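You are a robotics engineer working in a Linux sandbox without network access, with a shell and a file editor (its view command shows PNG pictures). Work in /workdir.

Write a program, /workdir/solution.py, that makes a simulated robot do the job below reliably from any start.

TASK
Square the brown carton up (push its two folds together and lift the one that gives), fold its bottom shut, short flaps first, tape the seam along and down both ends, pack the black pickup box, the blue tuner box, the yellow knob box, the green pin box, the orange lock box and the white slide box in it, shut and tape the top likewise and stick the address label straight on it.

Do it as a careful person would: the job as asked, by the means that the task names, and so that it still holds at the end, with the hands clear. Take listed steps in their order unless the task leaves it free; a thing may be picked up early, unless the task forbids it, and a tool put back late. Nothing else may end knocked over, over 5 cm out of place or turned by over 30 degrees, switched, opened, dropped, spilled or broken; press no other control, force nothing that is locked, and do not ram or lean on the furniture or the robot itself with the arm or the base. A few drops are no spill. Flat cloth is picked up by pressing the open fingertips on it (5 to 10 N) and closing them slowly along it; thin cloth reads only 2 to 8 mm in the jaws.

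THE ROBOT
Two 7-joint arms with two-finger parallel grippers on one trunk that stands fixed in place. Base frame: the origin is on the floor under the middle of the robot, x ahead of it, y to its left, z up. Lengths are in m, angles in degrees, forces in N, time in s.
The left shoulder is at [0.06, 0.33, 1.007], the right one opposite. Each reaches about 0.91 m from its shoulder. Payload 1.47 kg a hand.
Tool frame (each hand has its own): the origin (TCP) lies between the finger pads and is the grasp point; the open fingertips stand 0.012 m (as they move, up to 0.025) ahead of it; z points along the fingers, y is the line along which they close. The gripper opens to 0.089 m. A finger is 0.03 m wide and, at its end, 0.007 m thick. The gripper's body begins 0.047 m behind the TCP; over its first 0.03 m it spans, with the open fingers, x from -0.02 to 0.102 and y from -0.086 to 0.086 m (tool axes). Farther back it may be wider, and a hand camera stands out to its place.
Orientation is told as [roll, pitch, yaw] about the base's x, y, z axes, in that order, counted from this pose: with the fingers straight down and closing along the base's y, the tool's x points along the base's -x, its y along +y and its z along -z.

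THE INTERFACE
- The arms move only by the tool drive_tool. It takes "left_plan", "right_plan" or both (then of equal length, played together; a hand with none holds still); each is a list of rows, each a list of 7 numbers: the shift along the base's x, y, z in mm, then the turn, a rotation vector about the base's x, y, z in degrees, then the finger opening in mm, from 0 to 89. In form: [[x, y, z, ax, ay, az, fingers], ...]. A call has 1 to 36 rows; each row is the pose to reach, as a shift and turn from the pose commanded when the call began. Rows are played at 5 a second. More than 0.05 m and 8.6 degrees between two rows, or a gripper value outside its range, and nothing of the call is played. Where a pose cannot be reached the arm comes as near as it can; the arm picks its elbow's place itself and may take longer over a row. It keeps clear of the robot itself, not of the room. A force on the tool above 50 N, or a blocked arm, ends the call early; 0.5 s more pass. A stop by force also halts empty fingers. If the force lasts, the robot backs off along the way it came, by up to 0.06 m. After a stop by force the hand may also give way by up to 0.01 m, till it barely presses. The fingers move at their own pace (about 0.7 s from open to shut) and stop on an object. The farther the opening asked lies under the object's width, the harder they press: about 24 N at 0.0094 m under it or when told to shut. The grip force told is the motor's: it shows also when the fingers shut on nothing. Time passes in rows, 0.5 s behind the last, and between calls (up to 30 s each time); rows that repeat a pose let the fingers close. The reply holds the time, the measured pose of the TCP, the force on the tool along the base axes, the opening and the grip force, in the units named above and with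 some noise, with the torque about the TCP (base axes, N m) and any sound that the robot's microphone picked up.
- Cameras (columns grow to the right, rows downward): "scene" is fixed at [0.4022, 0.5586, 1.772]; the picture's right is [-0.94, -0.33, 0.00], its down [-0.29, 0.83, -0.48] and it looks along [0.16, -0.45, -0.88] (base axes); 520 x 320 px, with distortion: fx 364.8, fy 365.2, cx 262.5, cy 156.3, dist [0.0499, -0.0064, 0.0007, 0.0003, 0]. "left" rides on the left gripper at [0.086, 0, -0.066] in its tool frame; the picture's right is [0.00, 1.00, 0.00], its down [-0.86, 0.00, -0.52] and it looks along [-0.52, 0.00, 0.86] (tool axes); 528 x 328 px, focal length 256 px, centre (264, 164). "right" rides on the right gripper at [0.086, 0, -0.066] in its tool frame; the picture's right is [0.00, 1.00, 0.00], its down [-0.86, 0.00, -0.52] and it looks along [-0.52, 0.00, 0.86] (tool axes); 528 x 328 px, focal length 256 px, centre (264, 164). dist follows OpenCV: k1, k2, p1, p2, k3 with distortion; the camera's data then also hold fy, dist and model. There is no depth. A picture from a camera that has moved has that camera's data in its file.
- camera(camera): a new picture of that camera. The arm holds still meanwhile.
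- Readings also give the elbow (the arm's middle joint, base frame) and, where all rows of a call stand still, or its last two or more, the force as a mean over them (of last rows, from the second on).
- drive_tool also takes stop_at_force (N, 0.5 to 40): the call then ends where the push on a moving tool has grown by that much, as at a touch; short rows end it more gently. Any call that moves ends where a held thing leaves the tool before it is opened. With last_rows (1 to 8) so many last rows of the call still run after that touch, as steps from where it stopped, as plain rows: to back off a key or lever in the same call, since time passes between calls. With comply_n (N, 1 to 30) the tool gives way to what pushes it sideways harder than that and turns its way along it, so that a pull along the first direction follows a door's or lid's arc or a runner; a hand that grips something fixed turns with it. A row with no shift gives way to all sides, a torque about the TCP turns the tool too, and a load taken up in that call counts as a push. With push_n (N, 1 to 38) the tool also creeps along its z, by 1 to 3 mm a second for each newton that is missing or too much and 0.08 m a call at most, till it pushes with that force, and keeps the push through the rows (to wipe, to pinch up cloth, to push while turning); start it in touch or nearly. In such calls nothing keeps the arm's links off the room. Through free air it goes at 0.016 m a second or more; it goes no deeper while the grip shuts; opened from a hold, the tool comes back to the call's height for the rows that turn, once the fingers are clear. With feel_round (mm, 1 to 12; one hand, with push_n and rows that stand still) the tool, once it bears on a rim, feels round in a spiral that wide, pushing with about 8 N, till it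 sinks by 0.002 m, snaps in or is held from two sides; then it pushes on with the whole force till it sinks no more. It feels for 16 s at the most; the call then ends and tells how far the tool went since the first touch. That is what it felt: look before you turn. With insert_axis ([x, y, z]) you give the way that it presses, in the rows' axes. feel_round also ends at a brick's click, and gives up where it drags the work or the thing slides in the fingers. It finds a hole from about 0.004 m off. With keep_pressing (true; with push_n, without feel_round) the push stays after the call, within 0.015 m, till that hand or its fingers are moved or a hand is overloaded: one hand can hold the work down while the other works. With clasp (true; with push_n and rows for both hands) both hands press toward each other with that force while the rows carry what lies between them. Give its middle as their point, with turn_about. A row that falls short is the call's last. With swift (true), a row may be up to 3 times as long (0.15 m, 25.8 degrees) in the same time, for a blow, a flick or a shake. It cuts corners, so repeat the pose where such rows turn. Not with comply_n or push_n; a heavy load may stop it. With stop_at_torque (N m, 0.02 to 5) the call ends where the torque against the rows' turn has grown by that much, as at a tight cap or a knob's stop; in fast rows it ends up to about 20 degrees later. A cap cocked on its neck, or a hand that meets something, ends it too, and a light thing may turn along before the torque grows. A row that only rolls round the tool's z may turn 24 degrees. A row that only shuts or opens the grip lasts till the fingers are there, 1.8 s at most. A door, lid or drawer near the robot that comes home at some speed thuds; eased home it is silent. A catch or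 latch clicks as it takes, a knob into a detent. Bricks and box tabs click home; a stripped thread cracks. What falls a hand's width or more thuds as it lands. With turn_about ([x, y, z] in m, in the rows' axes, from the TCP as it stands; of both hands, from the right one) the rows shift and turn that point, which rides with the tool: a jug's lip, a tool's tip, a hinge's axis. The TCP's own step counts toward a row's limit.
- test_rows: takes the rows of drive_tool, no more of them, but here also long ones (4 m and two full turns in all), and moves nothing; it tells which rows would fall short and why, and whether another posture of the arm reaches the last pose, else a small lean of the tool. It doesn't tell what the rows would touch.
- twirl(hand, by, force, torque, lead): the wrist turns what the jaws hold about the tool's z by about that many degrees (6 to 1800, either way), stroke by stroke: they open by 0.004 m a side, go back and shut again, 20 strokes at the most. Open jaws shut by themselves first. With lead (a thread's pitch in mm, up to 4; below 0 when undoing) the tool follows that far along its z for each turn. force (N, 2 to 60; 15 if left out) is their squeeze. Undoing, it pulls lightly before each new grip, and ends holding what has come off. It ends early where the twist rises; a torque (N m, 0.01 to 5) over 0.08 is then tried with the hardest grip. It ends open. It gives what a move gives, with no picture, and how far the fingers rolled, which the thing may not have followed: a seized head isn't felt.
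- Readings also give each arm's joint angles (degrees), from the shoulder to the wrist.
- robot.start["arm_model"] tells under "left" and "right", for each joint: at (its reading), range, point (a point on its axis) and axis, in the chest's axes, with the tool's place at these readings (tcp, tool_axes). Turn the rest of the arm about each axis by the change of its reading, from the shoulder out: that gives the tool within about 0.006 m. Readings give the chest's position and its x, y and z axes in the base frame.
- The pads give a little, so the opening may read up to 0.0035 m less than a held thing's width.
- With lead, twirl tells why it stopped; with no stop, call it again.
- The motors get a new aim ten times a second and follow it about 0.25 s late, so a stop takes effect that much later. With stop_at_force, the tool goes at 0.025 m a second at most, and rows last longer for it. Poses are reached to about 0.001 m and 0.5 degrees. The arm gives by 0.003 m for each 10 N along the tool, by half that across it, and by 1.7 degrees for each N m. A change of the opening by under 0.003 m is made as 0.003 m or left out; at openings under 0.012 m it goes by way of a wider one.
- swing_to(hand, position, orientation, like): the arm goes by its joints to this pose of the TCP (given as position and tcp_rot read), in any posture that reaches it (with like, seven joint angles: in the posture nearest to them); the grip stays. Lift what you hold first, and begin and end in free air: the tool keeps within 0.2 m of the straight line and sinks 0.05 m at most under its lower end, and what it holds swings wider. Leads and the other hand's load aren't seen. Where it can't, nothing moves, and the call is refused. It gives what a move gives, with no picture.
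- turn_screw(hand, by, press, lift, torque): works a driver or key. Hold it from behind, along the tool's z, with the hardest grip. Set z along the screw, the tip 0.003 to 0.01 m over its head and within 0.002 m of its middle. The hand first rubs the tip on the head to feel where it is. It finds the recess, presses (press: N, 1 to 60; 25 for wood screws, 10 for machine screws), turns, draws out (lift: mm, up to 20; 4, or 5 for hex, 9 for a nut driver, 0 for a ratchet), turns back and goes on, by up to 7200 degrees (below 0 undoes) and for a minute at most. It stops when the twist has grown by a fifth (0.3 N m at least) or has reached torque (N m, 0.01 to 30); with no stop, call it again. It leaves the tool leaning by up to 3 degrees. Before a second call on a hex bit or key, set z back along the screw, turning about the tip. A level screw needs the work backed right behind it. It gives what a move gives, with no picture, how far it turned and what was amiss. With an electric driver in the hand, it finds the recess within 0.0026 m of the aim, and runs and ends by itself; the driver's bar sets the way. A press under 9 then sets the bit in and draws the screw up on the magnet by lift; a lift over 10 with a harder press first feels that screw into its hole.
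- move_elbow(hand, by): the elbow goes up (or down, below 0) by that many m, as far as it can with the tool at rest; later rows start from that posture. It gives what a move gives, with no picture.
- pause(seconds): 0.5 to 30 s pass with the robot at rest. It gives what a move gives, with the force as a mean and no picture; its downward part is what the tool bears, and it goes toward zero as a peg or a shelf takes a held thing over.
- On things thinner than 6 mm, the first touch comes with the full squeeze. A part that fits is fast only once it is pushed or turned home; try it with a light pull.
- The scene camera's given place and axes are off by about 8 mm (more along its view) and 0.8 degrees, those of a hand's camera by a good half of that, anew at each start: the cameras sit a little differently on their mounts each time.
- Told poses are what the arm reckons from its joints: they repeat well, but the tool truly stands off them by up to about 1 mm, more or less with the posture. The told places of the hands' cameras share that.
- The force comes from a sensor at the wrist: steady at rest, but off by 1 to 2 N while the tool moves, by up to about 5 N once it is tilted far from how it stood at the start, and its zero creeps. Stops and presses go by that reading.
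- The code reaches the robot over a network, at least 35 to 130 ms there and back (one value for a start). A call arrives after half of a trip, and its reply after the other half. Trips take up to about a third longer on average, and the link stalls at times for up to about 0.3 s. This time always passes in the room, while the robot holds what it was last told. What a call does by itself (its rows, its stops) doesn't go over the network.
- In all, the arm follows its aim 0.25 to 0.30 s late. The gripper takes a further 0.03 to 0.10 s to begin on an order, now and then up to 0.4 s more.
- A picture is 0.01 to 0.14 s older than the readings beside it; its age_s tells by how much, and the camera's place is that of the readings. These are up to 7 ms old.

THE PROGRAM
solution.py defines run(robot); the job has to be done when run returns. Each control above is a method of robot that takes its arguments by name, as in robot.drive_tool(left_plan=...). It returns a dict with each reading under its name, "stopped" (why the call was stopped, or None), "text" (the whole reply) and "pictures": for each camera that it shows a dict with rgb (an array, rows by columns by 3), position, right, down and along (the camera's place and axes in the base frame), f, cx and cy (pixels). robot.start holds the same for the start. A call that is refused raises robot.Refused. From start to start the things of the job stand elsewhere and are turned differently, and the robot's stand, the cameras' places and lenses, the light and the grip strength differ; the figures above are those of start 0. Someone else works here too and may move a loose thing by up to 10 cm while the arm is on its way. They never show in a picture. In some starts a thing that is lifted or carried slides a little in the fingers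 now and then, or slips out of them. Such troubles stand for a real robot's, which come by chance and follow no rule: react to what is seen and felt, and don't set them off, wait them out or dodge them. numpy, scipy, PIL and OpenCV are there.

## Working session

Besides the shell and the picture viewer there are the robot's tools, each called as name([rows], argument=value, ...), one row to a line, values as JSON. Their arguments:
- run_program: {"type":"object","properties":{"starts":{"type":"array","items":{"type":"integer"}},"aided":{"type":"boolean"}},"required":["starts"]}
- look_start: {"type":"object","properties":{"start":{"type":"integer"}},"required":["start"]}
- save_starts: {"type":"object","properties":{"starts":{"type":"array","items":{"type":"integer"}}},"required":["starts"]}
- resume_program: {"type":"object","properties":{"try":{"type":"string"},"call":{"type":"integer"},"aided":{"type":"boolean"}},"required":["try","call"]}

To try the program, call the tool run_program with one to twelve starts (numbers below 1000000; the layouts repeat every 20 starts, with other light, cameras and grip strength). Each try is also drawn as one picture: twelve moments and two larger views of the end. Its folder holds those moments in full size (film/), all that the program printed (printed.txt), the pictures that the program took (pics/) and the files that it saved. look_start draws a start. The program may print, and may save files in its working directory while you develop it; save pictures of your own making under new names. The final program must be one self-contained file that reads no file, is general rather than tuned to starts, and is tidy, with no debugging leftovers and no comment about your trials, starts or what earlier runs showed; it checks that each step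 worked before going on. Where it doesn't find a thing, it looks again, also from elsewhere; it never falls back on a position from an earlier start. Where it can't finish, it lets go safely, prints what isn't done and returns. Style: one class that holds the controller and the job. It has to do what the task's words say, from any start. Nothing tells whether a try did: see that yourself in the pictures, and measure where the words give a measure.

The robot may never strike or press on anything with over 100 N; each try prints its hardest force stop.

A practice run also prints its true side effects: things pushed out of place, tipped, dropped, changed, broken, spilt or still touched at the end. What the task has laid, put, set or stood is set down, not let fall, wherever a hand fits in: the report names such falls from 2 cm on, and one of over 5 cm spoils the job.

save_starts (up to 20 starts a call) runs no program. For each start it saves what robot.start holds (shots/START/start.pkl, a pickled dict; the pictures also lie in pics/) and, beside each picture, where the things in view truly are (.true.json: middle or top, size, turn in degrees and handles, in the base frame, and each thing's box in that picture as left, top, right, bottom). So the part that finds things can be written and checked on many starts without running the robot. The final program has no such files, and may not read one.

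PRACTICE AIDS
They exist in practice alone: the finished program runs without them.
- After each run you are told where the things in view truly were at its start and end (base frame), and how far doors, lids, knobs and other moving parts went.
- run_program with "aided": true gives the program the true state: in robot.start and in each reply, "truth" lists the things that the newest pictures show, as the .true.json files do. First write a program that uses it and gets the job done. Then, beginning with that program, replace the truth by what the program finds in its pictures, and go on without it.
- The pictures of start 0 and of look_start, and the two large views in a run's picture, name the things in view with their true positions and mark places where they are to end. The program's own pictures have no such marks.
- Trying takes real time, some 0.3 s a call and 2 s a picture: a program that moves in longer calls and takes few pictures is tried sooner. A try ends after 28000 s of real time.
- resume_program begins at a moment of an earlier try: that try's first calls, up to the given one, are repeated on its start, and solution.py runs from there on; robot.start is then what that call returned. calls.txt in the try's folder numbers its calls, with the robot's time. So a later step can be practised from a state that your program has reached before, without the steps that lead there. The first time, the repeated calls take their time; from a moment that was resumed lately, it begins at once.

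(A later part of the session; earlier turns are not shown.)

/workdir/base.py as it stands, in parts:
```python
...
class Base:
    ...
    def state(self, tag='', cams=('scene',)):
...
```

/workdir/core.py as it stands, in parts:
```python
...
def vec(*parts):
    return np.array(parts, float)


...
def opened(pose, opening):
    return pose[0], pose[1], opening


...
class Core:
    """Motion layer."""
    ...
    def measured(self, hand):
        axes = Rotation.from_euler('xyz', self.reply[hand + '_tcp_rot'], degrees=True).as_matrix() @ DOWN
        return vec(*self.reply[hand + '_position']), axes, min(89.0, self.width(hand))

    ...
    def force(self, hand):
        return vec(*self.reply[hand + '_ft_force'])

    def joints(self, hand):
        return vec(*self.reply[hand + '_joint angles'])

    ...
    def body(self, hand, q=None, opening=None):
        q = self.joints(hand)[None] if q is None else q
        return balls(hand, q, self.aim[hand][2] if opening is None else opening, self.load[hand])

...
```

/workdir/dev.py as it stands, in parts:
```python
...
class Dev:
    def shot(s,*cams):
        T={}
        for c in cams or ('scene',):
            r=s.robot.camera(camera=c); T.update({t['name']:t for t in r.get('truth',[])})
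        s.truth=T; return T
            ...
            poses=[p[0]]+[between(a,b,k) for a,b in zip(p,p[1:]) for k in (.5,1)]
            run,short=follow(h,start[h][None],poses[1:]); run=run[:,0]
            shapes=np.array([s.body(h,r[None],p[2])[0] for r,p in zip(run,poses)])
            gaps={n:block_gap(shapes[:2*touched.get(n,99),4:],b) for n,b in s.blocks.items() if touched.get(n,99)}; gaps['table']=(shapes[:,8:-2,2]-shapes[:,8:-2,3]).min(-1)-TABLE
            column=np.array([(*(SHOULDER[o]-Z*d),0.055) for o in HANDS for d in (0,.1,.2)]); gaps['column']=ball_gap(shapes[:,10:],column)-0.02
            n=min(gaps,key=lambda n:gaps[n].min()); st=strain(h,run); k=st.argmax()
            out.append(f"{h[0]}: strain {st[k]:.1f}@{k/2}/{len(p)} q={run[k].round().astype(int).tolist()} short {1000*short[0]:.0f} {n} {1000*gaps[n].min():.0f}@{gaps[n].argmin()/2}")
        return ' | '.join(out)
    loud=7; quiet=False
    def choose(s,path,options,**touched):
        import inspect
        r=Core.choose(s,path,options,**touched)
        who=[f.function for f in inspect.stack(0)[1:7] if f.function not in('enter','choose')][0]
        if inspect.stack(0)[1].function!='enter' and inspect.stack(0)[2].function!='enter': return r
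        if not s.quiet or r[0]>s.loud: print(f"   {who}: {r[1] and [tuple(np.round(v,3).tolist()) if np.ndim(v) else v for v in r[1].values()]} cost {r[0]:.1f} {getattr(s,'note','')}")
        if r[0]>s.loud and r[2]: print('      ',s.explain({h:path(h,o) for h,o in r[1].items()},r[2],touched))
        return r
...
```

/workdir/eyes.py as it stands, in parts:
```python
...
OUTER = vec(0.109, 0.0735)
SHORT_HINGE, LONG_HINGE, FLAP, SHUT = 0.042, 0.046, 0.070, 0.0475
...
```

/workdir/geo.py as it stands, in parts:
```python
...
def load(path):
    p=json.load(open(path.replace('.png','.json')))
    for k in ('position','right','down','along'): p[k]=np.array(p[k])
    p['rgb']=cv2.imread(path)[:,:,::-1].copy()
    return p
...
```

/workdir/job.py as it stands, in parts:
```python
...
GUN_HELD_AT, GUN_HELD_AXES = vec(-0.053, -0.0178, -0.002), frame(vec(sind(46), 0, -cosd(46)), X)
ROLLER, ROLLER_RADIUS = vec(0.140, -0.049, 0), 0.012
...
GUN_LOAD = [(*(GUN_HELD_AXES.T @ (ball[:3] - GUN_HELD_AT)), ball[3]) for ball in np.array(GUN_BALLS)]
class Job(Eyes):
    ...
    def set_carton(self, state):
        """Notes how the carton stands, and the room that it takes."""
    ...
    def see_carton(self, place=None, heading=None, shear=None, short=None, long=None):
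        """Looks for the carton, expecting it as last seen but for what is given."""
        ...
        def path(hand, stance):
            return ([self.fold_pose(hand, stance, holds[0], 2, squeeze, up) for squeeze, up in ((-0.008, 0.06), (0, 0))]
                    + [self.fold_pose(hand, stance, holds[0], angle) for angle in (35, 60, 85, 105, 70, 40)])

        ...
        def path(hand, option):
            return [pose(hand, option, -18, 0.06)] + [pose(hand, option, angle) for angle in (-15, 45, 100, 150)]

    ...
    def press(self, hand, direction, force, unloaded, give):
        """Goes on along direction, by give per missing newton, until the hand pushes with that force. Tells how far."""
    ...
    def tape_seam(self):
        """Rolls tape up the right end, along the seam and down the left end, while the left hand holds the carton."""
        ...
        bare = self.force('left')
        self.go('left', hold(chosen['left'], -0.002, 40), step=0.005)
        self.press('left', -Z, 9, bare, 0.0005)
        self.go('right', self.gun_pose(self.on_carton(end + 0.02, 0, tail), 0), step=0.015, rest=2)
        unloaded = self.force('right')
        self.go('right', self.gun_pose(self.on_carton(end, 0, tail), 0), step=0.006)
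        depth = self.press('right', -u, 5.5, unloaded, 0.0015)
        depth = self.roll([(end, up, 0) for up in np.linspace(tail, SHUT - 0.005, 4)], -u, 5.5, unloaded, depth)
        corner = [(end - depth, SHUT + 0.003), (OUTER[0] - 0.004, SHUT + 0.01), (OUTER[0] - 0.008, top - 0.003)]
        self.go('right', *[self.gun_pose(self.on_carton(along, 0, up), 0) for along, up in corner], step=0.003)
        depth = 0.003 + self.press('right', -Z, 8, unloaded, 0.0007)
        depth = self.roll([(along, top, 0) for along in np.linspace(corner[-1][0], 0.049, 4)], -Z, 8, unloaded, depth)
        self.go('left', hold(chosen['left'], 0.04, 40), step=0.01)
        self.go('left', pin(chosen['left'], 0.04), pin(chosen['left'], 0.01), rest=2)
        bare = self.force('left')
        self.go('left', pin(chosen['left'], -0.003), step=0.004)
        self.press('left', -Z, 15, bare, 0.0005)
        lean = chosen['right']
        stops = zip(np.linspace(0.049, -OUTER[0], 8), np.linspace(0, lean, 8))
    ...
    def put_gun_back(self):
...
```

run_program(starts=[0,11], aided=true)

```text
start 0: the program crashed; ended at 1123 s after 754 calls; force stops 0; side effects: sh carton is still touched; sh carton front top is still touched; sh gun is still touched; picture: runs/068_start0/film.png
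truly, at the start (base frame, m): brown carton middle [0.517, -0.08, 0.852], turned -62.0 degrees; black pickup box middle [0.469, 0.255, 0.866], turned -174.0 degrees; brown carton inside top [0.482, -0.099, 0.923], turned -62.0 degrees; blue tuner box middle [0.467, 0.383, 0.865], turned -179.0 degrees; yellow knob box middle [0.62, 0.334, 0.863], turned 26.0 degrees; green pin box middle [0.602, 0.229, 0.861], turned -17.0 degrees; orange lock box middle [0.621, 0.158, 0.863], turned -105.0 degrees; white slide box middle [0.532, 0.122, 0.865], turned 39.0 degrees; address label middle [0.72, 0.039, 0.932], turned -90.0 degrees; brown carton left bottom flap middle [0.432, -0.086, 0.858], turned to 0.0 degrees (shut 90.0, open 0.0); brown carton front bottom flap middle [0.445, -0.119, 0.852], turned to 0.0 degrees (shut 90.0, open 0.0); brown carton left wall middle [0.5, -0.049, 0.858], turned to 2.0 degrees (shut 90.0, open 0.0); brown carton back bottom flap middle [0.511, -0.242, 0.861], turned to 0.0 degrees (shut 90.0, open 0.0); brown carton left top flap middle [0.568, -0.013, 0.858], turned to 0.0 degrees (shut 90.0, open 0.0); brown carton back wall middle [0.583, -0.204, 0.861], turned to 178.0 degrees (shut 90.0, open 0.0); brown carton front top flap middle [0.588, -0.042, 0.852], turned to 0.0 degrees (shut 90.0, open 0.0)
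truly, at the end (base frame, m): brown carton middle [0.572, -0.052, 0.897], turned -64.0 degrees; blue tuner box middle [0.502, -0.119, 0.872], turned -152.0 degrees; green pin box middle [0.51, -0.081, 0.899], turned -64.0 degrees; orange lock box middle [0.473, -0.102, 0.901], turned 116.0 degrees; address label middle [0.72, 0.039, 0.932], turned -90.0 degrees; brown carton front top flap middle [0.541, -0.068, 0.944], turned to 88.4 degrees (shut 90.0, open 0.0); red tape gun middle [0.446, 0.038, 1.062], turned -70.0 degrees; brown carton left top flap middle [0.477, -0.02, 0.94], turned to 90.0 degrees (shut 90.0, open 0.0); brown carton back top flap middle [0.476, -0.1, 0.944], turned to 90.3 degrees (shut 90.0, open 0.0); brown carton right top flap middle [0.54, -0.147, 0.94], turned to 90.0 degrees (shut 90.0, open 0.0); brown carton left wall middle [0.46, 0.012, 0.898], turned to 89.9 degrees (shut 90.0, open 0.0); brown carton right wall middle [0.555, -0.18, 0.898], turned to 89.9 degrees (shut 90.0, open 0.0); brown carton right bottom flap middle [0.539, -0.148, 0.856], turned to 89.6 degrees (shut 90.0, open 0.0); brown carton back wall middle [0.443, -0.116, 0.9], turned to 90.1 degrees (shut 90.0, open 0.0); label feeder middle [0.773, 0.039, 0.893], turned -90.0 degrees; carton leaflet middle [0.881, 0.278, 0.963], turned -90.0 degrees
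truly, parts that move: brown carton left bottom flap turns from 90 (shut) to 0 (open) degrees: 0 at the start, 0 to 143.7 on the way, 89.6 at the end; brown carton front bottom flap turns from 90 (shut) to 0 (open) degrees: 0 at the start, 0 to 88.7 on the way, 88.7 at the end; brown carton left wall turns from 90 (shut) to 0 (open) degrees: 2 at the start, 2 to 135 on the way, 89.9 at the end; brown carton back bottom flap turns from 90 (shut) to 0 (open) degrees: 0 at the start, -2.2 to 88.9 on the way, 88.6 at the end; brown carton left top flap turns from 90 (shut) to 0 (open) degrees: 0 at the start, 0 to 146.5 on the way, 90 at the end; brown carton back wall turns from 90 (shut) to 0 (open) degrees: 178 at the start, 45 to 178 on the way, 90.1 at the end; brown carton front top flap turns from 90 (shut) to 0 (open) degrees: 0 at the start, -75 to 88.6 on the way, 88.4 at the end; brown carton back top flap turns from 90 (shut) to 0 (open) degrees: 0 at the start, -85.7 to 90.4 on the way, 90.3 at the end
,64 d5 5N*] [-109,64 d7 3N*] [-123,30 d12 5N*] [-123,12 d13 5N*] [-123,-6 d13 5N]   carton t=429 [ 0.529 -0.095] [-61.2  89.9  89.6  89.6  88.7  88.8] off [2. 2.] 2.1 resid 0.9
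  carton t=468 [ 0.553 -0.095] [-89.6  90.2   0.   -0.    1.3   0.5] off [2. 1.] 0.4 resid 1.3
  carton t=507 [ 0.524 -0.151] [-63.6  90.2   0.   -0.    1.3   1.5] off [2. 0.] 0.1 resid 3.5
  carton t=549 [ 0.528 -0.149] [-63.6  90.2   0.   -0.  -49.7 -42.9] off [4. 2.] 0.0 resid 3.9
   black: direct 6.7, relay (np.float64(2.8), 'left')
   tilted black 8
   blue: direct 156.6, relay (np.float64(3.5), 'left')
   tilted blue 8
   green: direct 13.2, relay (np.float64(3.5), 'left')
   orange: direct 17.4, relay (np.float64(3.4), 'right')
   white: direct 48.5, relay (np.float64(1.0), 'right')
  carton t=965 [ 0.525 -0.151] [-64.   90.2  88.3  88.3 -49.5 -42.5] off [-3. -2.] -0.4 resid 3.7
  carton t=1005 [ 0.536 -0.147] [-64.3  90.2  88.3  88.3  47.5  49. ] off [11.  4.] -0.4 resid 3.5
   gun in hand: width 21.9 [ 38. -17.  39.]
   refused right [ 88. -32. -76.  99.  89. -28. -16.] it found no way there; nothing moved
   gun in hand: width 21.9 [ 38. -16.  38.]
[123,10 d10 5N*] [123,26 d10 5N*] [123,42 d10 4N*] [84,64 d11 10N] [66,64 d9 10N] [49,64 d8 6N] [26,64 d9 4N] [4,64 d11 5N] [-19,64 d17 10N] [-41,64 d16 8N] [-64,64 d16 8N] [-86,64 d16 7N] [-109,64 d16 7N] Traceback (most recent call last):
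  File "<frozen runpy>", line 203, in _run_module_as_main
  File "<frozen runpy>", line 88, in _run_code
  File "solution.py", line 5, in run
    def run(robot): J(robot).run()
                    ~~~~~~~~~~~~^^
  File "/workdir/job.py", line 40, in run
    self.shut()
    ~~~~~~~~~^^
  File "/workdir/job.py", line 84, in shut
    self.tape_seam()
    ~~~~~~~~~~~~~~^^
  File "/workdir/job.py", line 342, in tape_seam
    self.go('right', *[self.gun_pose(self.on_carton(along, 0, up), lean) for along, up in corner], step=0.004)
    ~~~~~~~^^^^^^^^^^^^^^^^^^^^^^^^^^^^^^^^^^^^^^^^^^^^^^^^^^^^^^^^^^^^^^^^^^^^^^^^^^^^^^^^^^^^^^^^^^^^^^^^^^^
  File "/workdir/core.py", line 331, in go
    return self.play({hand: poses}, **options)
           ~~~~~~~~~^^^^^^^^^^^^^^^^^^^^^^^^^^
  File "/workdir/core.py", line 326, in play
    raise RuntimeError(f'a move ended early ({why or short.group(0)})')
RuntimeError: a move ended early (row 2: the arm would meet the other arm; short by 0.004 m and 0.0)

start 11: the program crashed; ended at 124 s after 87 calls; force stops 0; side effects: none; picture: runs/068_start11/film.png
truly, at the start (base frame, m): brown carton middle [0.609, -0.307, 0.852], turned -73.0 degrees; black pickup box middle [0.533, -0.079, 0.866], turned -76.0 degrees; brown carton inside top [0.571, -0.319, 0.923], turned -73.0 degrees; blue tuner box middle [0.53, 0.041, 0.865], turned 27.0 degrees; yellow knob box middle [0.653, -0.102, 0.863], turned 97.0 degrees; green pin box middle [0.556, 0.146, 0.861], turned -28.0 degrees; orange lock box middle [0.642, 0.131, 0.863], turned -10.0 degrees; white slide box middle [0.684, 0.014, 0.865], turned -92.0 degrees; address label middle [0.77, -0.161, 0.932], turned -90.0 degrees; brown carton left bottom flap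 middle [0.524, -0.297, 0.858], turned to 0.0 degrees (shut 90.0, open 0.0); brown carton front bottom flap middle [0.531, -0.332, 0.852], turned to 0.0 degrees (shut 90.0, open 0.0); brown carton left wall middle [0.598, -0.274, 0.858], turned to 2.0 degrees (shut 90.0, open 0.0)
truly, at the end (base frame, m): black pickup box middle [0.533, -0.079, 0.866], turned -76.0 degrees; brown carton inside top [0.563, -0.264, 0.923], turned -73.0 degrees; blue tuner box middle [0.53, 0.041, 0.865], turned 27.0 degrees; yellow knob box middle [0.652, -0.1, 0.863], turned 99.0 degrees; green pin box middle [0.556, 0.146, 0.861], turned -28.0 degrees; orange lock box middle [0.642, 0.131, 0.863], turned -10.0 degrees; white slide box middle [0.684, 0.014, 0.865], turned -92.0 degrees; address label middle [0.77, -0.161, 0.932], turned -90.0 degrees; brown carton left wall middle [0.591, -0.219, 0.858], turned to 2.0 degrees (shut 90.0, open 0.0); brown carton left top flap middle [0.665, -0.197, 0.858], turned to 0.0 degrees (shut 90.0, open 0.0); brown carton left bottom flap middle [0.517, -0.242, 0.858], turned to 0.3 degrees (shut 90.0, open 0.0); brown carton front top flap middle [0.679, -0.229, 0.852], turned to -0.1 degrees (shut 90.0, open 0.0); brown carton front bottom flap middle [0.523, -0.276, 0.852], turned to 0.0 degrees (shut 90.0, open 0.0); brown carton back bottom flap middle [0.564, -0.41, 0.86], turned to 0.2 degrees (shut 90.0, open 0.0); brown carton back wall middle [0.642, -0.387, 0.861], turned to 178.0 degrees (shut 90.0, open 0.0); label feeder middle [0.823, -0.161, 0.893], turned -90.0 degrees
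truly, parts that move: brown carton left bottom flap turns from 90 (shut) to 0 (open) degrees: 0 at the start, 0 to 0.3 on the way, 0.3 at the end; brown carton front bottom flap turns from 90 (shut) to 0 (open) degrees: 0 at the start, 0 to 0.3 on the way, 0 at the end; brown carton left wall turns from 90 (shut) to 0 (open) degrees: 2 at the start, 2 to 2.1 on the way, 2 at the end; brown carton left top flap turns from 90 (shut) to 0 (open) degrees: 0 at the start, 0 to 0 on the way, 0 at the end; brown carton back bottom flap turns from 90 (shut) to 0 (open) degrees: 0 at the start, 0 to 0.2 on the way, 0.2 at the end; brown carton front top flap turns from 90 (shut) to 0 (open) degrees: 0 at the start, -0.1 to 0 on the way, -0.1 at the end; brown carton back wall turns from 90 (shut) to 0 (open) degrees: 178 at the start, 178 to 178 on the way, 178 at the end; brown carton back top flap turns from 90 (shut) to 0 (open) degrees: 0 at the start, 0 to 0.2 on the way, 0.2 at the end
  carton t=63 [ 0.629 -0.374] [-72.6   2.    0.    0.    0.    0. ] off [ 0. -0.] 0.4 resid 0.9
  carton t=75 [ 0.629 -0.374] [-72.7   2.    0.    0.    0.    0. ] off [-0.  0.] -0.0 resid 0.9
   square_up: [(-0.04, 24.0), (-0.04, 0.0)] cost 18.7 L 0.8 R 17.9 gap 142
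       l: strain 0.3@7.0/8 q=[65, 43, -16, 77, -13, 47, -11] short 1 table 18@1.0 | r: strain 0.1@5.0/8 q=[-34, 16, 28, 92, -8, 74, -112] short 0 roll -6@1.0
   square squeeze 22 push 33 -> 34 shrink 2.6
  carton t=124 [ 0.621 -0.32 ] [-73.2   2.    0.3   0.    0.    0.2] off [-3. 38.] -0.5 resid 0.9
   stand_up: [(-0.045, 50.0, 1.0)] cost 318.8 L 318.7 R 0.1 gap 129
       l: strain 0.7@1.0/9 q=[50, 69, 22, 63, -151, 53, 49] short 1 table -64@1.0
Traceback (most recent call last):
  File "solution.py", line 5, in run
    def run(robot): J(robot).run()
                    ~~~~~~~~~~~~^^
  File "/workdir/job.py", line 33, in run
    self.stand_up()
    ~~~~~~~~~~~~~^^
  File "/workdir/job.py", line 192, in stand_up
    option = self.enter(left_path, {'left': [(-0.045, slant, 1) for slant in (30, 40, 20, 50)] + [(-0.03, 60, 1)]}, carton=0, flaps=0)['left']
             ~~~~~~~~~~^^^^^^^^^^^^^^^^^^^^^^^^^^^^^^^^^^^^^^^^^^^^^^^^^^^^^^^^^^^^^^^^^^^^^^^^^^^^^^^^^^^^^^^^^^^^^^^^^^^^^^^^^^^^^^^
  File "/workdir/core.py", line 404, in enter
    raise RuntimeError('the arms cannot reach the work')
RuntimeError: the arms cannot reach the work
```

```bash
cd /workdir && head -c 2000 runs/068_start0/printed.txt; echo; tail -45 runs/068_start0/calls.txt | awk '{printf "%s %s %s; ", $1,$2,$4}'
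```

```text
  carton t=68 [ 0.55  -0.142] [-61.8   2.    0.    0.    0.    0. ] off [-0. -0.] 0.2 resid 0.9
  carton t=76 [ 0.55  -0.142] [-61.8   2.    0.    0.    0.    0. ] off [0. 0.] 0.0 resid 0.9
   square_up: [(-0.01, 12.0), (-0.01, 0.0)] cost 16.9 L 1.9 R 15.0 gap 131
       l: strain 1.1@4.0/8 q=[-66, 84, 88, 149, -126, 42, 34] short 1 table 19@1.0 | r: strain 0.1@5.0/8 q=[3, 9, 15, 100, -2, 72, -100] short 0 roll -4@1.0
   square squeeze 21 push 33 -> 31 shrink 3.8
  carton t=135 [ 0.544 -0.13 ] [-62.1  35.    0.   -0.    0.1   0. ] off [ 2. -2.] -0.3 resid 0.6
  carton t=212 [ 0.526 -0.099] [-63.6  92.5  -0.   -0.    1.1  -1.2] off [ 4. -3.] 0.1 resid 1.0
  carton t=247 [ 0.526 -0.098] [-63.9  89.7  86.6  88.    1.   -1.2] off [-0.  0.] -0.3 resid 1.1
  carton t=275 [ 0.527 -0.097] [-63.3  89.7  86.7  88.   47.5  48.1] off [1. 2.] 0.6 resid 1.2
   gun is off by [ 0. -8.  0.] mm, -2 deg at t=279.0
   gun in hand: width 21.9 [ 37. -18.  39.]
   tape_seam: [(30.0, 0.7, 0.5), 60] cost 8.2 L 1.0 R 6.6 gap 24
       l: strain 0.3@0.0/11 q=[-43, 47, 108, 103, -48, 64, 6] short 1 feeder 134@8.5 | r: strain 6.0@0.0/11 q=[97, -52, -61, 104, -53, 60, -168] short 1 column 104@10.0
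   gun in hand: width 21.9 [ 37. -17.  39.]
[123,10 d11 4N*] [123,26 d11 5N*] [123,42 d11 5N*] [84,64 d5 7N*] [66,64 d5 7N*] [49,64 d5 7N*] [26,64 d5 8N*] [4,64 d5 8N*] [-19,64 d5 8N*] [-41,64 d5 7N*] [-64,64 d5 7N*] [-86,64 d5 5N*] [-109,64 d7 3N*] [-123,30 d12 5N*] [-123,12 d13 5N*] [-123,-6 d13 5N]   carton t=429 [ 0.529 -0.095] [-61.2  89.9  89.6  89.6  88.7  88.8] off [2. 2.] 2.1 resid 0.9
  carton t=468 [ 0.553 -0.095] [-89.6  90.2   0.   -0.    1.3   0.5] off [2. 1.] 0.4 resid 1.3
  carton t=507 [ 0.524 -0.151] [-63.6  90.2   0.   -0.    1.3   1.5] off [2. 0.] 0.1 resid 3.5
  carton t=549 [ 0.528 -0.149] [-63.6  90.2   0.   -0.  -49.7 -42.9] off [4. 2.] 0.0 resid 3.9
   black: direct 6.7, relay (np.float64(2.8), 'left')
   tilted black 8
   blue: direct 156.6, relay (np.float64(3.5), 'left')
   
709 1055.6 swing_to; 710 1056.8 swing_to; 711 1059.1 drive_tool; 712 1059.1 camera; 713 1060.0 drive_tool; 714 1062.6 drive_tool; 715 1064.7 drive_tool; 716 1066.1 drive_tool; 717 1067.1 drive_tool; 718 1068.1 drive_tool; 719 1069.1 drive_tool; 720 1070.5 drive_tool; 721 1071.9 drive_tool; 722 1073.3 drive_tool; 723 1074.3 drive_tool; 724 1076.8 drive_tool; 725 1077.8 drive_tool; 726 1078.8 drive_tool; 727 1079.8 drive_tool; 728 1081.2 drive_tool; 729 1082.2 drive_tool; 730 1083.6 drive_tool; 731 1084.6 drive_tool; 732 1086.0 drive_tool; 733 1087.0 drive_tool; 734 1088.7 drive_tool; 735 1092.4 drive_tool; 736 1093.8 drive_tool; 737 1094.8 drive_tool; 738 1095.8 drive_tool; 739 1096.8 drive_tool; 740 1099.5 drive_tool; 741 1100.5 drive_tool; 742 1103.1 drive_tool; 743 1104.1 drive_tool; 744 1105.1 drive_tool; 745 1106.1 drive_tool; 746 1108.7 drive_tool; 747 1109.7 drive_tool; 748 1112.3 drive_tool; 749 1114.9 drive_tool; 750 1117.5 drive_tool; 751 1120.8 drive_tool; 752 1121.8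 drive_tool; 753 1122.8 drive_tool; 
```

View /workdir/runs/068_start0/film.png

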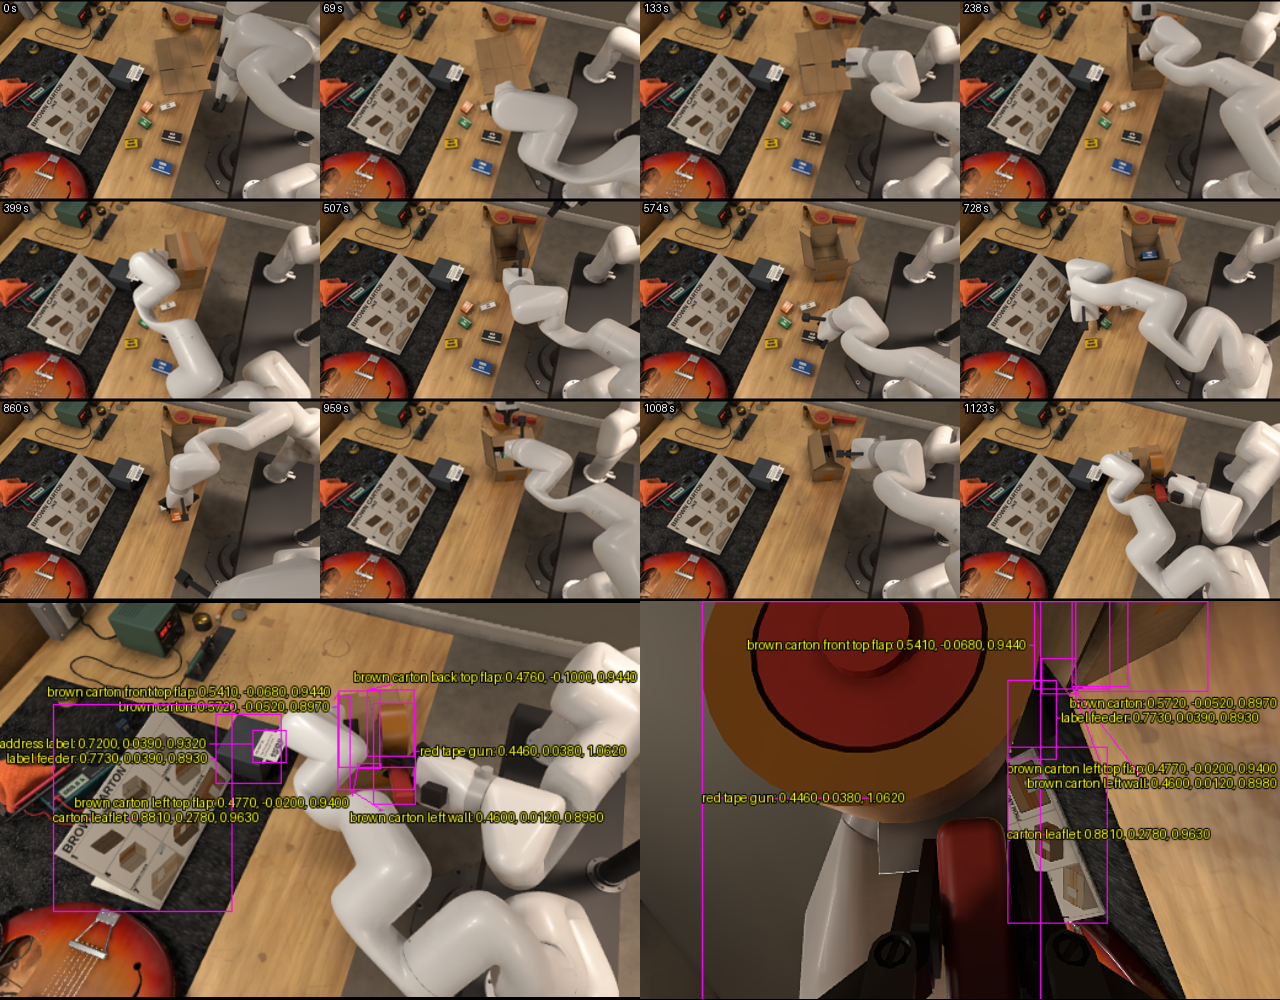

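```bash
cd /workdir && cat > solution.py <<'EOF'
import sys; sys.path.insert(0,'/workdir')
from job import *
from dev import Dev,Aided
class J(Aided,Dev,Job):
    quiet=True; on=False
    def go(s,h,*p,**k):
        r=Job.go(s,h,*p,**k)
        if s.on:
            P,R,_=s.measured('right'); G=R@GUN_HELD_AXES.T; ro=P+G@(ROLLER-GUN_HELD_AT)-s.middle; c=s.aim['right']; G=c[1]@GUN_HELD_AXES.T; cm=c[0]+G@(ROLLER-GUN_HELD_AT)-s.middle
            A=np.array([s.along,s.across,Z]); T=s.shot('right'); w=T.get('brown carton right wall') or T.get('brown carton right top flap') or {}
            print(h[0],'cmd',(1000*A@cm).round(),'got',(1000*A@ro).round(),'FR',(A@s.force('right')).round(1),'FL',(A@s.force('left')).round(1),w and (1000*A@(w['centre']-s.middle)).round(),[T[k]['now'] for k in T if 'front top' in k or 'back top' in k],'*'*('rip' in s.reply['text'].split('heard')[-1][:8]))
            s.n+=1
            if s.n>24: raise SystemExit
        return r
    def check_gun(s): s.on=True; s.n=0
def run(robot):
    s=J(robot); s.lying,s.taped=False,True; s.set_carton([.536,-.147,-64.3,90,88,88,47,49]); s.busy={'right'}; s.load['right']=GUN_LOAD; s.aim['right']=opened(s.aim['right'],0)
    try: s.tape_seam()
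    except SystemExit: pass
EOF
```

```text
(no output)
```

resume_program(try="runs/068_start0", call=711, aided=true)

```text
start 0: the program ran to its end; ended at 1104 s after 55 calls; force stops 0; side effects: sh carton is still touched; sh carton front top is still touched; sh gun is still touched; picture: runs/069_start0/film.png
truly, at the start (base frame, m): brown carton middle [0.517, -0.08, 0.852], turned -62.0 degrees; black pickup box middle [0.469, 0.255, 0.866], turned -174.0 degrees; brown carton inside top [0.482, -0.099, 0.923], turned -62.0 degrees; blue tuner box middle [0.467, 0.383, 0.865], turned -179.0 degrees; yellow knob box middle [0.62, 0.334, 0.863], turned 26.0 degrees; green pin box middle [0.602, 0.229, 0.861], turned -17.0 degrees; orange lock box middle [0.621, 0.158, 0.863], turned -105.0 degrees; white slide box middle [0.532, 0.122, 0.865], turned 39.0 degrees; address label middle [0.72, 0.039, 0.932], turned -90.0 degrees; brown carton left bottom flap middle [0.432, -0.086, 0.858], turned to 0.0 degrees (shut 90.0, open 0.0); brown carton front bottom flap middle [0.445, -0.119, 0.852], turned to 0.0 degrees (shut 90.0, open 0.0); brown carton left wall middle [0.5, -0.049, 0.858], turned to 2.0 degrees (shut 90.0, open 0.0); brown carton back bottom flap middle [0.511, -0.242, 0.861], turned to 0.0 degrees (shut 90.0, open 0.0); brown carton left top flap middle [0.568, -0.013, 0.858], turned to 0.0 degrees (shut 90.0, open 0.0); brown carton back wall middle [0.583, -0.204, 0.861], turned to 178.0 degrees (shut 90.0, open 0.0); brown carton front top flap middle [0.588, -0.042, 0.852], turned to 0.0 degrees (shut 90.0, open 0.0)
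truly, at the end (base frame, m): brown carton middle [0.603, -0.115, 0.897], turned -64.0 degrees; black pickup box middle [0.505, -0.131, 0.874], turned -155.0 degrees; brown carton inside top [0.538, -0.146, 0.859], turned -64.0 degrees; blue tuner box middle [0.532, -0.182, 0.873], turned -153.0 degrees; yellow knob box middle [0.577, -0.127, 0.866], turned -65.0 degrees; green pin box middle [0.541, -0.143, 0.899], turned -64.0 degrees; orange lock box middle [0.503, -0.164, 0.902], turned 116.0 degrees; white slide box middle [0.578, -0.127, 0.894], turned -64.0 degrees; address label middle [0.72, 0.039, 0.932], turned -90.0 degrees; brown carton left top flap middle [0.508, -0.081, 0.94], turned to 89.9 degrees (shut 90.0, open 0.0); red tape gun middle [0.503, -0.081, 1.104], turned -68.0 degrees; brown carton front top flap middle [0.572, -0.13, 0.943], turned to 90.2 degrees (shut 90.0, open 0.0); brown carton left wall middle [0.492, -0.05, 0.899], turned to 89.8 degrees (shut 90.0, open 0.0); brown carton left bottom flap middle [0.507, -0.082, 0.857], turned to 89.6 degrees (shut 90.0, open 0.0); brown carton back top flap middle [0.506, -0.161, 0.945], turned to 90.1 degrees (shut 90.0, open 0.0); brown carton front bottom flap middle [0.57, -0.131, 0.852], turned to 89.0 degrees (shut 90.0, open 0.0)
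truly, parts that move: brown carton left bottom flap turns from 90 (shut) to 0 (open) degrees: 0 at the start, 0 to 143.7 on the way, 89.6 at the end; brown carton front bottom flap turns from 90 (shut) to 0 (open) degrees: 0 at the start, 0 to 89 on the way, 89 at the end; brown carton left wall turns from 90 (shut) to 0 (open) degrees: 2 at the start, 2 to 135 on the way, 89.8 at the end; brown carton back bottom flap turns from 90 (shut) to 0 (open) degrees: 0 at the start, -2.2 to 88.9 on the way, 88.7 at the end; brown carton left top flap turns from 90 (shut) to 0 (open) degrees: 0 at the start, 0 to 146.5 on the way, 89.9 at the end; brown carton back wall turns from 90 (shut) to 0 (open) degrees: 178 at the start, 45 to 178 on the way, 90.2 at the end; brown carton front top flap turns from 90 (shut) to 0 (open) degrees: 0 at the start, -75 to 90.3 on the way, 90.2 at the end; brown carton back top flap turns from 90 (shut) to 0 (open) degrees: 0 at the start, -85.7 to 90.1 on the way, 90.1 at the end
 [-0.6 -0.6  0.5] [71.  0. 44.] [49.0, 47.5] 
l cmd [163.  -0.  53.] got [161.   0.  54.] FR [ 0.4  1.1 -3.9] FL [-0.7 -0.2  9.6] {} [88.6, 87.9] 
r cmd [143.  -0.  -6.] got [141.  -0.  -6.] FR [ 0.2  0.9 -3.6] FL [-0.6 -0.4  9.1] {} [89.2, 88.4] 
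r cmd [123.   0.  -6.] got [124.   0.  -6.] FR [ 1.9  0.9 -3.7] FL [-0.4 -0.2  9.1] {} [89.3, 88.5] 
r cmd [118.   0.  -6.] got [121.  -0.  -7.] FR [ 3.6  0.9 -3.4] FL [-0.7 -0.3  9. ] {} [89.4, 88.5] 
r cmd [115.   0.  -6.] got [121.  -0.  -7.] FR [ 4.6  0.8 -3.5] FL [-0.7 -0.3  9. ] {} [89.4, 88.6] *
r cmd [113.   0.  -6.] got [120.  -0.  -7.] FR [ 5.4  1.1 -3.6] FL [-0.9 -0.5  9. ] {} [89.4, 88.6] 
r cmd [113.   0.  10.] got [120.  -1.   9.] FR [ 5.1  0.7 -4.1] FL [-0.9 -0.5  9.1] {} [89.4, 88.6] *
[123,10 d10 5N*] r cmd [113.   0.  26.] got [120.  -1.  25.] FR [ 4.8  0.8 -4.1] FL [-1.  -0.3  8.9] {} [89.5, 88.7] *
[123,26 d10 5N*] r cmd [113.   0.  42.] got [120.  -1.  41.] FR [ 5.   0.6 -4.2] FL [-1.2 -0.4  9. ] {} [89.5, 88.7] *
[123,42 d10 5N*] r cmd [101.   0.  62.] got [99.  1. 64.] FR [1.3 1.3 2.4] FL [-0.5 -0.1  8.3] {} [89.7, 89.3] *
r cmd [101.   0.  60.] got [98.  1. 63.] FR [1.2 1.4 3.6] FL [0.  0.1 7.5] {} [90.3, 89.8] 
r cmd [84. -0. 60.] got [82.  1. 63.] FR [1.6 1.5 4.5] FL [0.  0.  7.3] {} [90.3, 89.9] *
[84,64 d4 8N*] r cmd [66. -0. 60.] got [64.  1. 63.] FR [1.5 1.1 4.9] FL [-0.1  0.   7.3] {} [90.3, 90.0] *
[66,64 d4 8N*] r cmd [49.  0. 60.] got [48.  1. 63.] FR [1.4 1.5 5. ] FL [-0.2 -0.1  7.3] {} [90.3, 90.0] *
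[49,64 d4 9N*] l cmd [49.  0. 60.] got [47.  1. 63.] FR [1.3 1.1 3.4] FL [-0.6 -0.7  0.4] {} [90.3, 90.0] 
l cmd [49.  0. 60.] got [46.  1. 63.] FR [1.2 1.3 3.5] FL [-0.4 -0.7  0.1] {} [90.3, 90.0] 
l cmd [49.  0. 60.] got [47.  1. 63.] FR [1.1 1.9 3.4] FL [-0.5  0.   3.6] {} [90.3, 90.0] 
l cmd [49.  0. 60.] got [46.  1. 63.] FR [1.  2.  3.8] FL [-0.1  2.1  6.9] {} [90.3, 90.0] 
l cmd [49.  0. 60.] got [46.  1. 63.] FR [1.  2.  3.6] FL [-0.9  1.6 11. ] {} [90.3, 90.0] 
l cmd [49.  0. 60.] got [45.  1. 63.] FR [0.9 2.1 3.6] FL [-2.1  1.1 13.8] {} [90.3, 90.0] 
r cmd [26. -0. 60.] got [25. -1. 63.] FR [1.5 1.1 3.7] FL [-2.2  1.3 13.7] {} [90.3, 90.0] *
[26,64 d4 7N*] r cmd [ 4.  0. 60.] got [ 4. -0. 63.] FR [0.4 1.3 3.4] FL [-1.7  1.3 13.7] {} [90.3, 90.1] *
[4,64 d4 7N*] r cmd [-19.   0.  60.] got [-18.  -0.  63.] FR [0.7 0.9 4. ] FL [-1.8  1.4 13.6] {} [90.3, 90.1] *
[-19,64 d4 8N*] r cmd [-41.   0.  60.] got [-42.  -1.  62.] FR [0.8 0.4 3.3] FL [-1.8  1.8 13.4] {} [90.2, 90.1] *
```

```bash
cd /workdir && cat > solution.py <<'EOF'
import sys; sys.path.insert(0,'/workdir')
from job import *
from dev import Dev,Aided
class J(Aided,Dev,Job):
    quiet=True
def run(robot):
    s=J(robot); s.lying,s.taped=False,True; s.set_carton([.536,-.147,-64.3,90,88,88,47,49]); s.busy={'right'}; s.load['right']=GUN_LOAD; s.aim['right']=opened(s.aim['right'],0)
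    def gap():
        a,b=s.body('left')[0],s.body('right')[0]; d=np.linalg.norm(a[:,None,:3]-b[None,:,:3],axis=-1)-a[:,None,3]-b[None,:,3]
        i,j=np.unravel_index(d.argmin(),d.shape); print(s.joints('left').tolist(),s.joints('right').tolist(),'gap',round(1000*d.min()),i,j,a[i].round(3),b[j].round(3))
    gap()
    print(robot.start['text'][-300:])
EOF
```

```text
(no output)
```

resume_program(try="runs/068_start0", call=754, aided=false)

```text
refused: call: 1 to 753 in that try
```

resume_program(try="runs/068_start0", call=753, aided=true)

```text
start 0: the program ran to its end; ended at 1116 s after 0 calls; force stops 0; side effects: sh carton is still touched; sh carton front top is still touched; sh gun is still touched; picture: runs/070_start0/film.png
truly, at the start (base frame, m): brown carton middle [0.517, -0.08, 0.852], turned -62.0 degrees; black pickup box middle [0.469, 0.255, 0.866], turned -174.0 degrees; brown carton inside top [0.482, -0.099, 0.923], turned -62.0 degrees; blue tuner box middle [0.467, 0.383, 0.865], turned -179.0 degrees; yellow knob box middle [0.62, 0.334, 0.863], turned 26.0 degrees; green pin box middle [0.602, 0.229, 0.861], turned -17.0 degrees; orange lock box middle [0.621, 0.158, 0.863], turned -105.0 degrees; white slide box middle [0.532, 0.122, 0.865], turned 39.0 degrees; address label middle [0.72, 0.039, 0.932], turned -90.0 degrees; brown carton left bottom flap middle [0.432, -0.086, 0.858], turned to 0.0 degrees (shut 90.0, open 0.0); brown carton front bottom flap middle [0.445, -0.119, 0.852], turned to 0.0 degrees (shut 90.0, open 0.0); brown carton left wall middle [0.5, -0.049, 0.858], turned to 2.0 degrees (shut 90.0, open 0.0); brown carton back bottom flap middle [0.511, -0.242, 0.861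], turned to 0.0 degrees (shut 90.0, open 0.0); brown carton left top flap middle [0.568, -0.013, 0.858], turned to 0.0 degrees (shut 90.0, open 0.0); brown carton back wall middle [0.583, -0.204, 0.861], turned to 178.0 degrees (shut 90.0, open 0.0); brown carton front top flap middle [0.588, -0.042, 0.852], turned to 0.0 degrees (shut 90.0, open 0.0)
truly, at the end (base frame, m): brown carton middle [0.604, -0.115, 0.897], turned -64.0 degrees; black pickup box middle [0.505, -0.132, 0.874], turned -155.0 degrees; blue tuner box middle [0.533, -0.182, 0.873], turned -153.0 degrees; yellow knob box middle [0.577, -0.127, 0.866], turned -65.0 degrees; green pin box middle [0.541, -0.143, 0.899], turned -64.0 degrees; orange lock box middle [0.504, -0.164, 0.902], turned 116.0 degrees; address label middle [0.72, 0.039, 0.932], turned -90.0 degrees; brown carton left top flap middle [0.509, -0.082, 0.941], turned to 88.6 degrees (shut 90.0, open 0.0); red tape gun middle [0.323, -0.293, 1.324], turned -71.0 degrees; brown carton front top flap middle [0.574, -0.129, 0.954], turned to 73.9 degrees (shut 90.0, open 0.0); brown carton left wall middle [0.493, -0.05, 0.899], turned to 89.9 degrees (shut 90.0, open 0.0); brown carton back top flap middle [0.501, -0.165, 0.968], turned to 51.3 degrees (shut 90.0, open 0.0); brown carton right top flap middle [0.57, -0.21, 0.941], turned to 88.6 degrees (shut 90.0, open 0.0); brown carton back wall middle [0.474, -0.177, 0.9], turned to 90.1 degrees (shut 90.0, open 0.0); brown carton right bottom flap middle [0.569, -0.211, 0.857], turned to 89.6 degrees (shut 90.0, open 0.0); label feeder middle [0.773, 0.039, 0.893], turned -90.0 degrees
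truly, parts that move: brown carton left bottom flap turns from 90 (shut) to 0 (open) degrees: 0 at the start, 0 to 0 on the way, 0 at the end; brown carton front bottom flap turns from 90 (shut) to 0 (open) degrees: 0 at the start, 0 to 0 on the way, 0 at the end; brown carton left wall turns from 90 (shut) to 0 (open) degrees: 2 at the start, 2 to 89.9 on the way, 89.9 at the end; brown carton back bottom flap turns from 90 (shut) to 0 (open) degrees: 0 at the start, 0 to 0 on the way, 0 at the end; brown carton left top flap turns from 90 (shut) to 0 (open) degrees: 0 at the start, 0 to 89.5 on the way, 88.6 at the end; brown carton back wall turns from 90 (shut) to 0 (open) degrees: 178 at the start, 90.1 to 178 on the way, 90.1 at the end; brown carton front top flap turns from 90 (shut) to 0 (open) degrees: 0 at the start, 0 to 87.9 on the way, 73.9 at the end; brown carton back top flap turns from 90 (shut) to 0 (open) degrees: 47.5 at the start, 47.5 to 87.4 on the way, 51.3 at the end
[-27.9, 44.3, 68.9, 97.9, -2.8, 47.0, 47.8] [15.9, -35.5, 14.6, 177.6, 29.8, -94.8, 23.6] gap 345 19 23 [0.532 0.006 1.046 0.012] [ 0.309 -0.253  1.199  0.018]
ht_grip_force: 24.3
right_joint angles: [15.9, -35.5, 14.6, 177.6, 29.8, -94.8, 23.6]
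right_elbow: [-0.067, -0.353, 1.2751]
right joints allow a turn about the tool's z of: [150.0, -60.0]
chest position: [-0.0001, -0.0001, 1.007]
chest axes: [[1.0, 0.0, 0.0003], [0.0, 1.0, 0.0], [-0.0003, 0.0, 1.0]]
```

```bash
cd /workdir && python - <<'EOF'
s=open('job.py').read()
s=s.replace("corner = [(end - depth, SHUT + 0.003), (OUTER[0] - 0.004, SHUT + 0.01), (OUTER[0] - 0.008, top - 0.003)]","corner = [(end - depth, SHUT + 0.004), (OUTER[0] - 0.002, SHUT + 0.013), (OUTER[0] - 0.005, top + 0.003), (OUTER[0] - 0.007, top)]")
s=s.replace("depth = 0.003 + self.press('right', -Z, 8, unloaded, 0.0007)","depth = self.press('right', -Z, 8, unloaded, 0.0005)")
open('job.py','w').write(s)
s=open('dev.py').read()
s=s.replace("    loud=7; quiet=False\n","""    def gap(s):
        a,b=s.body('left')[0],s.body('right')[0]; d=np.linalg.norm(a[:,None,:3]-b[None,:,:3],axis=-1)-a[:,None,3]-b[None,:,3]
        i,j=np.unravel_index(d.argmin(),d.shape); return f"q {s.joints('left').round().tolist()} {s.joints('right').round().tolist()} gap {1000*d.min():.0f} balls {i},{j}"
    def play(s,*a,**k):
        try: return Core.play(s,*a,**k)
        except RuntimeError as e: print('   !!',e,s.gap()); raise
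    loud=7; quiet=False
""")
open('dev.py','w').write(s)
EOF
cat > solution.py <<'EOF'
import sys; sys.path.insert(0,'/workdir')
from job import *
from dev import Dev,Aided
class J(Aided,Dev,Job):
    quiet=False; loud=0
    def roll(s,*a):
        r=Job.roll(s,*a); print(s.gap()); return r
def run(robot):
    s=J(robot); s.lying,s.taped=False,True; s.set_carton([.536,-.147,-64.3,90,88,88,47,49]); s.busy={'right'}; s.load['right']=GUN_LOAD; s.aim['right']=opened(s.aim['right'],0)
    s.gun=vec(.598,-.423,.879),10; s.blocks['feeder']=vec(.773,.039,.891),0,vec(.06,.06,.041)
    s.tape_seam(); s.loud=9; s.quiet=True
    s.set_carton([*s.state[:4], 90, 90, 90, 90]); s.put_gun_back(); s.see_carton()
EOF
```

```text
(no output)
```

resume_program(try="runs/068_start0", call=711, aided=true)

```text
start 0: the program crashed; ended at 1115 s after 44 calls; force stops 0; side effects: sh carton is still touched; sh carton front top is still touched; sh gun is still touched; picture: runs/071_start0/film.png
truly, at the start (base frame, m): brown carton middle [0.517, -0.08, 0.852], turned -62.0 degrees; black pickup box middle [0.469, 0.255, 0.866], turned -174.0 degrees; brown carton inside top [0.482, -0.099, 0.923], turned -62.0 degrees; blue tuner box middle [0.467, 0.383, 0.865], turned -179.0 degrees; yellow knob box middle [0.62, 0.334, 0.863], turned 26.0 degrees; green pin box middle [0.602, 0.229, 0.861], turned -17.0 degrees; orange lock box middle [0.621, 0.158, 0.863], turned -105.0 degrees; white slide box middle [0.532, 0.122, 0.865], turned 39.0 degrees; address label middle [0.72, 0.039, 0.932], turned -90.0 degrees; brown carton left bottom flap middle [0.432, -0.086, 0.858], turned to 0.0 degrees (shut 90.0, open 0.0); brown carton front bottom flap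 middle [0.445, -0.119, 0.852], turned to 0.0 degrees (shut 90.0, open 0.0); brown carton left wall middle [0.5, -0.049, 0.858], turned to 2.0 degrees (shut 90.0, open 0.0); brown carton back bottom flap middle [0.511, -0.242, 0.861], turned to 0.0 degrees (shut 90.0, open 0.0); brown carton left top flap middle [0.568, -0.013, 0.858], turned to 0.0 degrees (shut 90.0, open 0.0); brown carton back wall middle [0.583, -0.204, 0.861], turned to 178.0 degrees (shut 90.0, open 0.0); brown carton front top flap middle [0.588, -0.042, 0.852], turned to 0.0 degrees (shut 90.0, open 0.0)
truly, at the end (base frame, m): brown carton middle [0.603, -0.115, 0.897], turned -64.0 degrees; black pickup box middle [0.505, -0.131, 0.873], turned -155.0 degrees; blue tuner box middle [0.532, -0.182, 0.872], turned -153.0 degrees; yellow knob box middle [0.577, -0.127, 0.866], turned -65.0 degrees; green pin box middle [0.541, -0.143, 0.899], turned -64.0 degrees; orange lock box middle [0.503, -0.164, 0.901], turned 116.0 degrees; address label middle [0.72, 0.039, 0.932], turned -90.0 degrees; brown carton left top flap middle [0.508, -0.082, 0.94], turned to 89.7 degrees (shut 90.0, open 0.0); red tape gun middle [0.512, -0.1, 1.104], turned -66.0 degrees; brown carton front top flap middle [0.571, -0.13, 0.944], turned to 89.7 degrees (shut 90.0, open 0.0); brown carton left wall middle [0.492, -0.05, 0.898], turned to 89.9 degrees (shut 90.0, open 0.0); brown carton back top flap middle [0.506, -0.161, 0.945], turned to 89.7 degrees (shut 90.0, open 0.0); brown carton right top flap middle [0.57, -0.21, 0.94], turned to 89.7 degrees (shut 90.0, open 0.0); brown carton back wall middle [0.473, -0.177, 0.9], turned to 90.1 degrees (shut 90.0, open 0.0); brown carton right bottom flap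 middle [0.568, -0.211, 0.856], turned to 89.6 degrees (shut 90.0, open 0.0); label feeder middle [0.773, 0.039, 0.893], turned -90.0 degrees
truly, parts that move: brown carton left bottom flap turns from 90 (shut) to 0 (open) degrees: 0 at the start, 0 to 0 on the way, 0 at the end; brown carton front bottom flap turns from 90 (shut) to 0 (open) degrees: 0 at the start, 0 to 0 on the way, 0 at the end; brown carton left wall turns from 90 (shut) to 0 (open) degrees: 2 at the start, 2 to 89.9 on the way, 89.9 at the end; brown carton back bottom flap turns from 90 (shut) to 0 (open) degrees: 0 at the start, 0 to 0 on the way, 0 at the end; brown carton left top flap turns from 90 (shut) to 0 (open) degrees: 0 at the start, 0 to 89.7 on the way, 89.7 at the end; brown carton back wall turns from 90 (shut) to 0 (open) degrees: 178 at the start, 90.1 to 178 on the way, 90.1 at the end; brown carton front top flap turns from 90 (shut) to 0 (open) degrees: 0 at the start, 0 to 89.8 on the way, 89.7 at the end; brown carton back top flap turns from 90 (shut) to 0 (open) degrees: 47.5 at the start, 47.5 to 89.7 on the way, 89.7 at the end
   tape_seam: [(30.0, 0.5, 0.7), 55] cost 5.7 L 0.8 R 4.6 gap 35
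       l: strain 0.4@3.0/11 q=[-32, 58, 92, 110, -67, 52, 16] short 1 feeder 48@7.0 | r: strain 2.5@10.0/11 q=[103, 56, -56, 67, 156, -64, 28] short 2 table 40@1.0
   gun in hand: width 21.9 [ 38. -17.  39.]
[123,10 d12 5N*] [123,26 d12 5N*] [123,42 d12 5N*] q [-32.0, 54.0, 90.0, 110.0, -64.0, 49.0, 15.0] [118.0, -33.0, -86.0, 85.0, 143.0, -53.0, 4.0] gap 122 balls 20,30
[84,64 d1 7N*] [67,64 d1 7N*] [49,64 d1 7N*] q [-32.0, 54.0, 90.0, 111.0, -64.0, 49.0, 15.0] [118.0, -27.0, -82.0, 86.0, 147.0, -53.0, 10.0] gap 65 balls 20,25
[26,64 d1 8N*] [4,64 d1 8N*] [-19,64 d1 7N*] [-41,64 d1 6N*] [-64,64 d3 7N] [-86,64 d3 7N] [-109,64 d3 7N] q [-22.0, 63.0, 79.0, 78.0, -22.0, 71.0, 62.0] [176.0, -34.0, -92.0, 96.0, 92.0, -88.0, 52.0] gap 47 balls 27,29
Traceback (most recent call last):
  File "solution.py", line 11, in run
    s.tape_seam(); s.loud=9; s.quiet=True
    ~~~~~~~~~~~^^
  File "/workdir/job.py", line 343, in tape_seam
    depth = 0.005 + self.press('right', u, 6, unloaded, 0.0007)
                    ~~~~~~~~~~^^^^^^^^^^^^^^^^^^^^^^^^^^^^^^^^^
  File "/workdir/job.py", line 291, in press
    raise RuntimeError('the hand finds nothing to press on')
RuntimeError: the hand finds nothing to press on
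```

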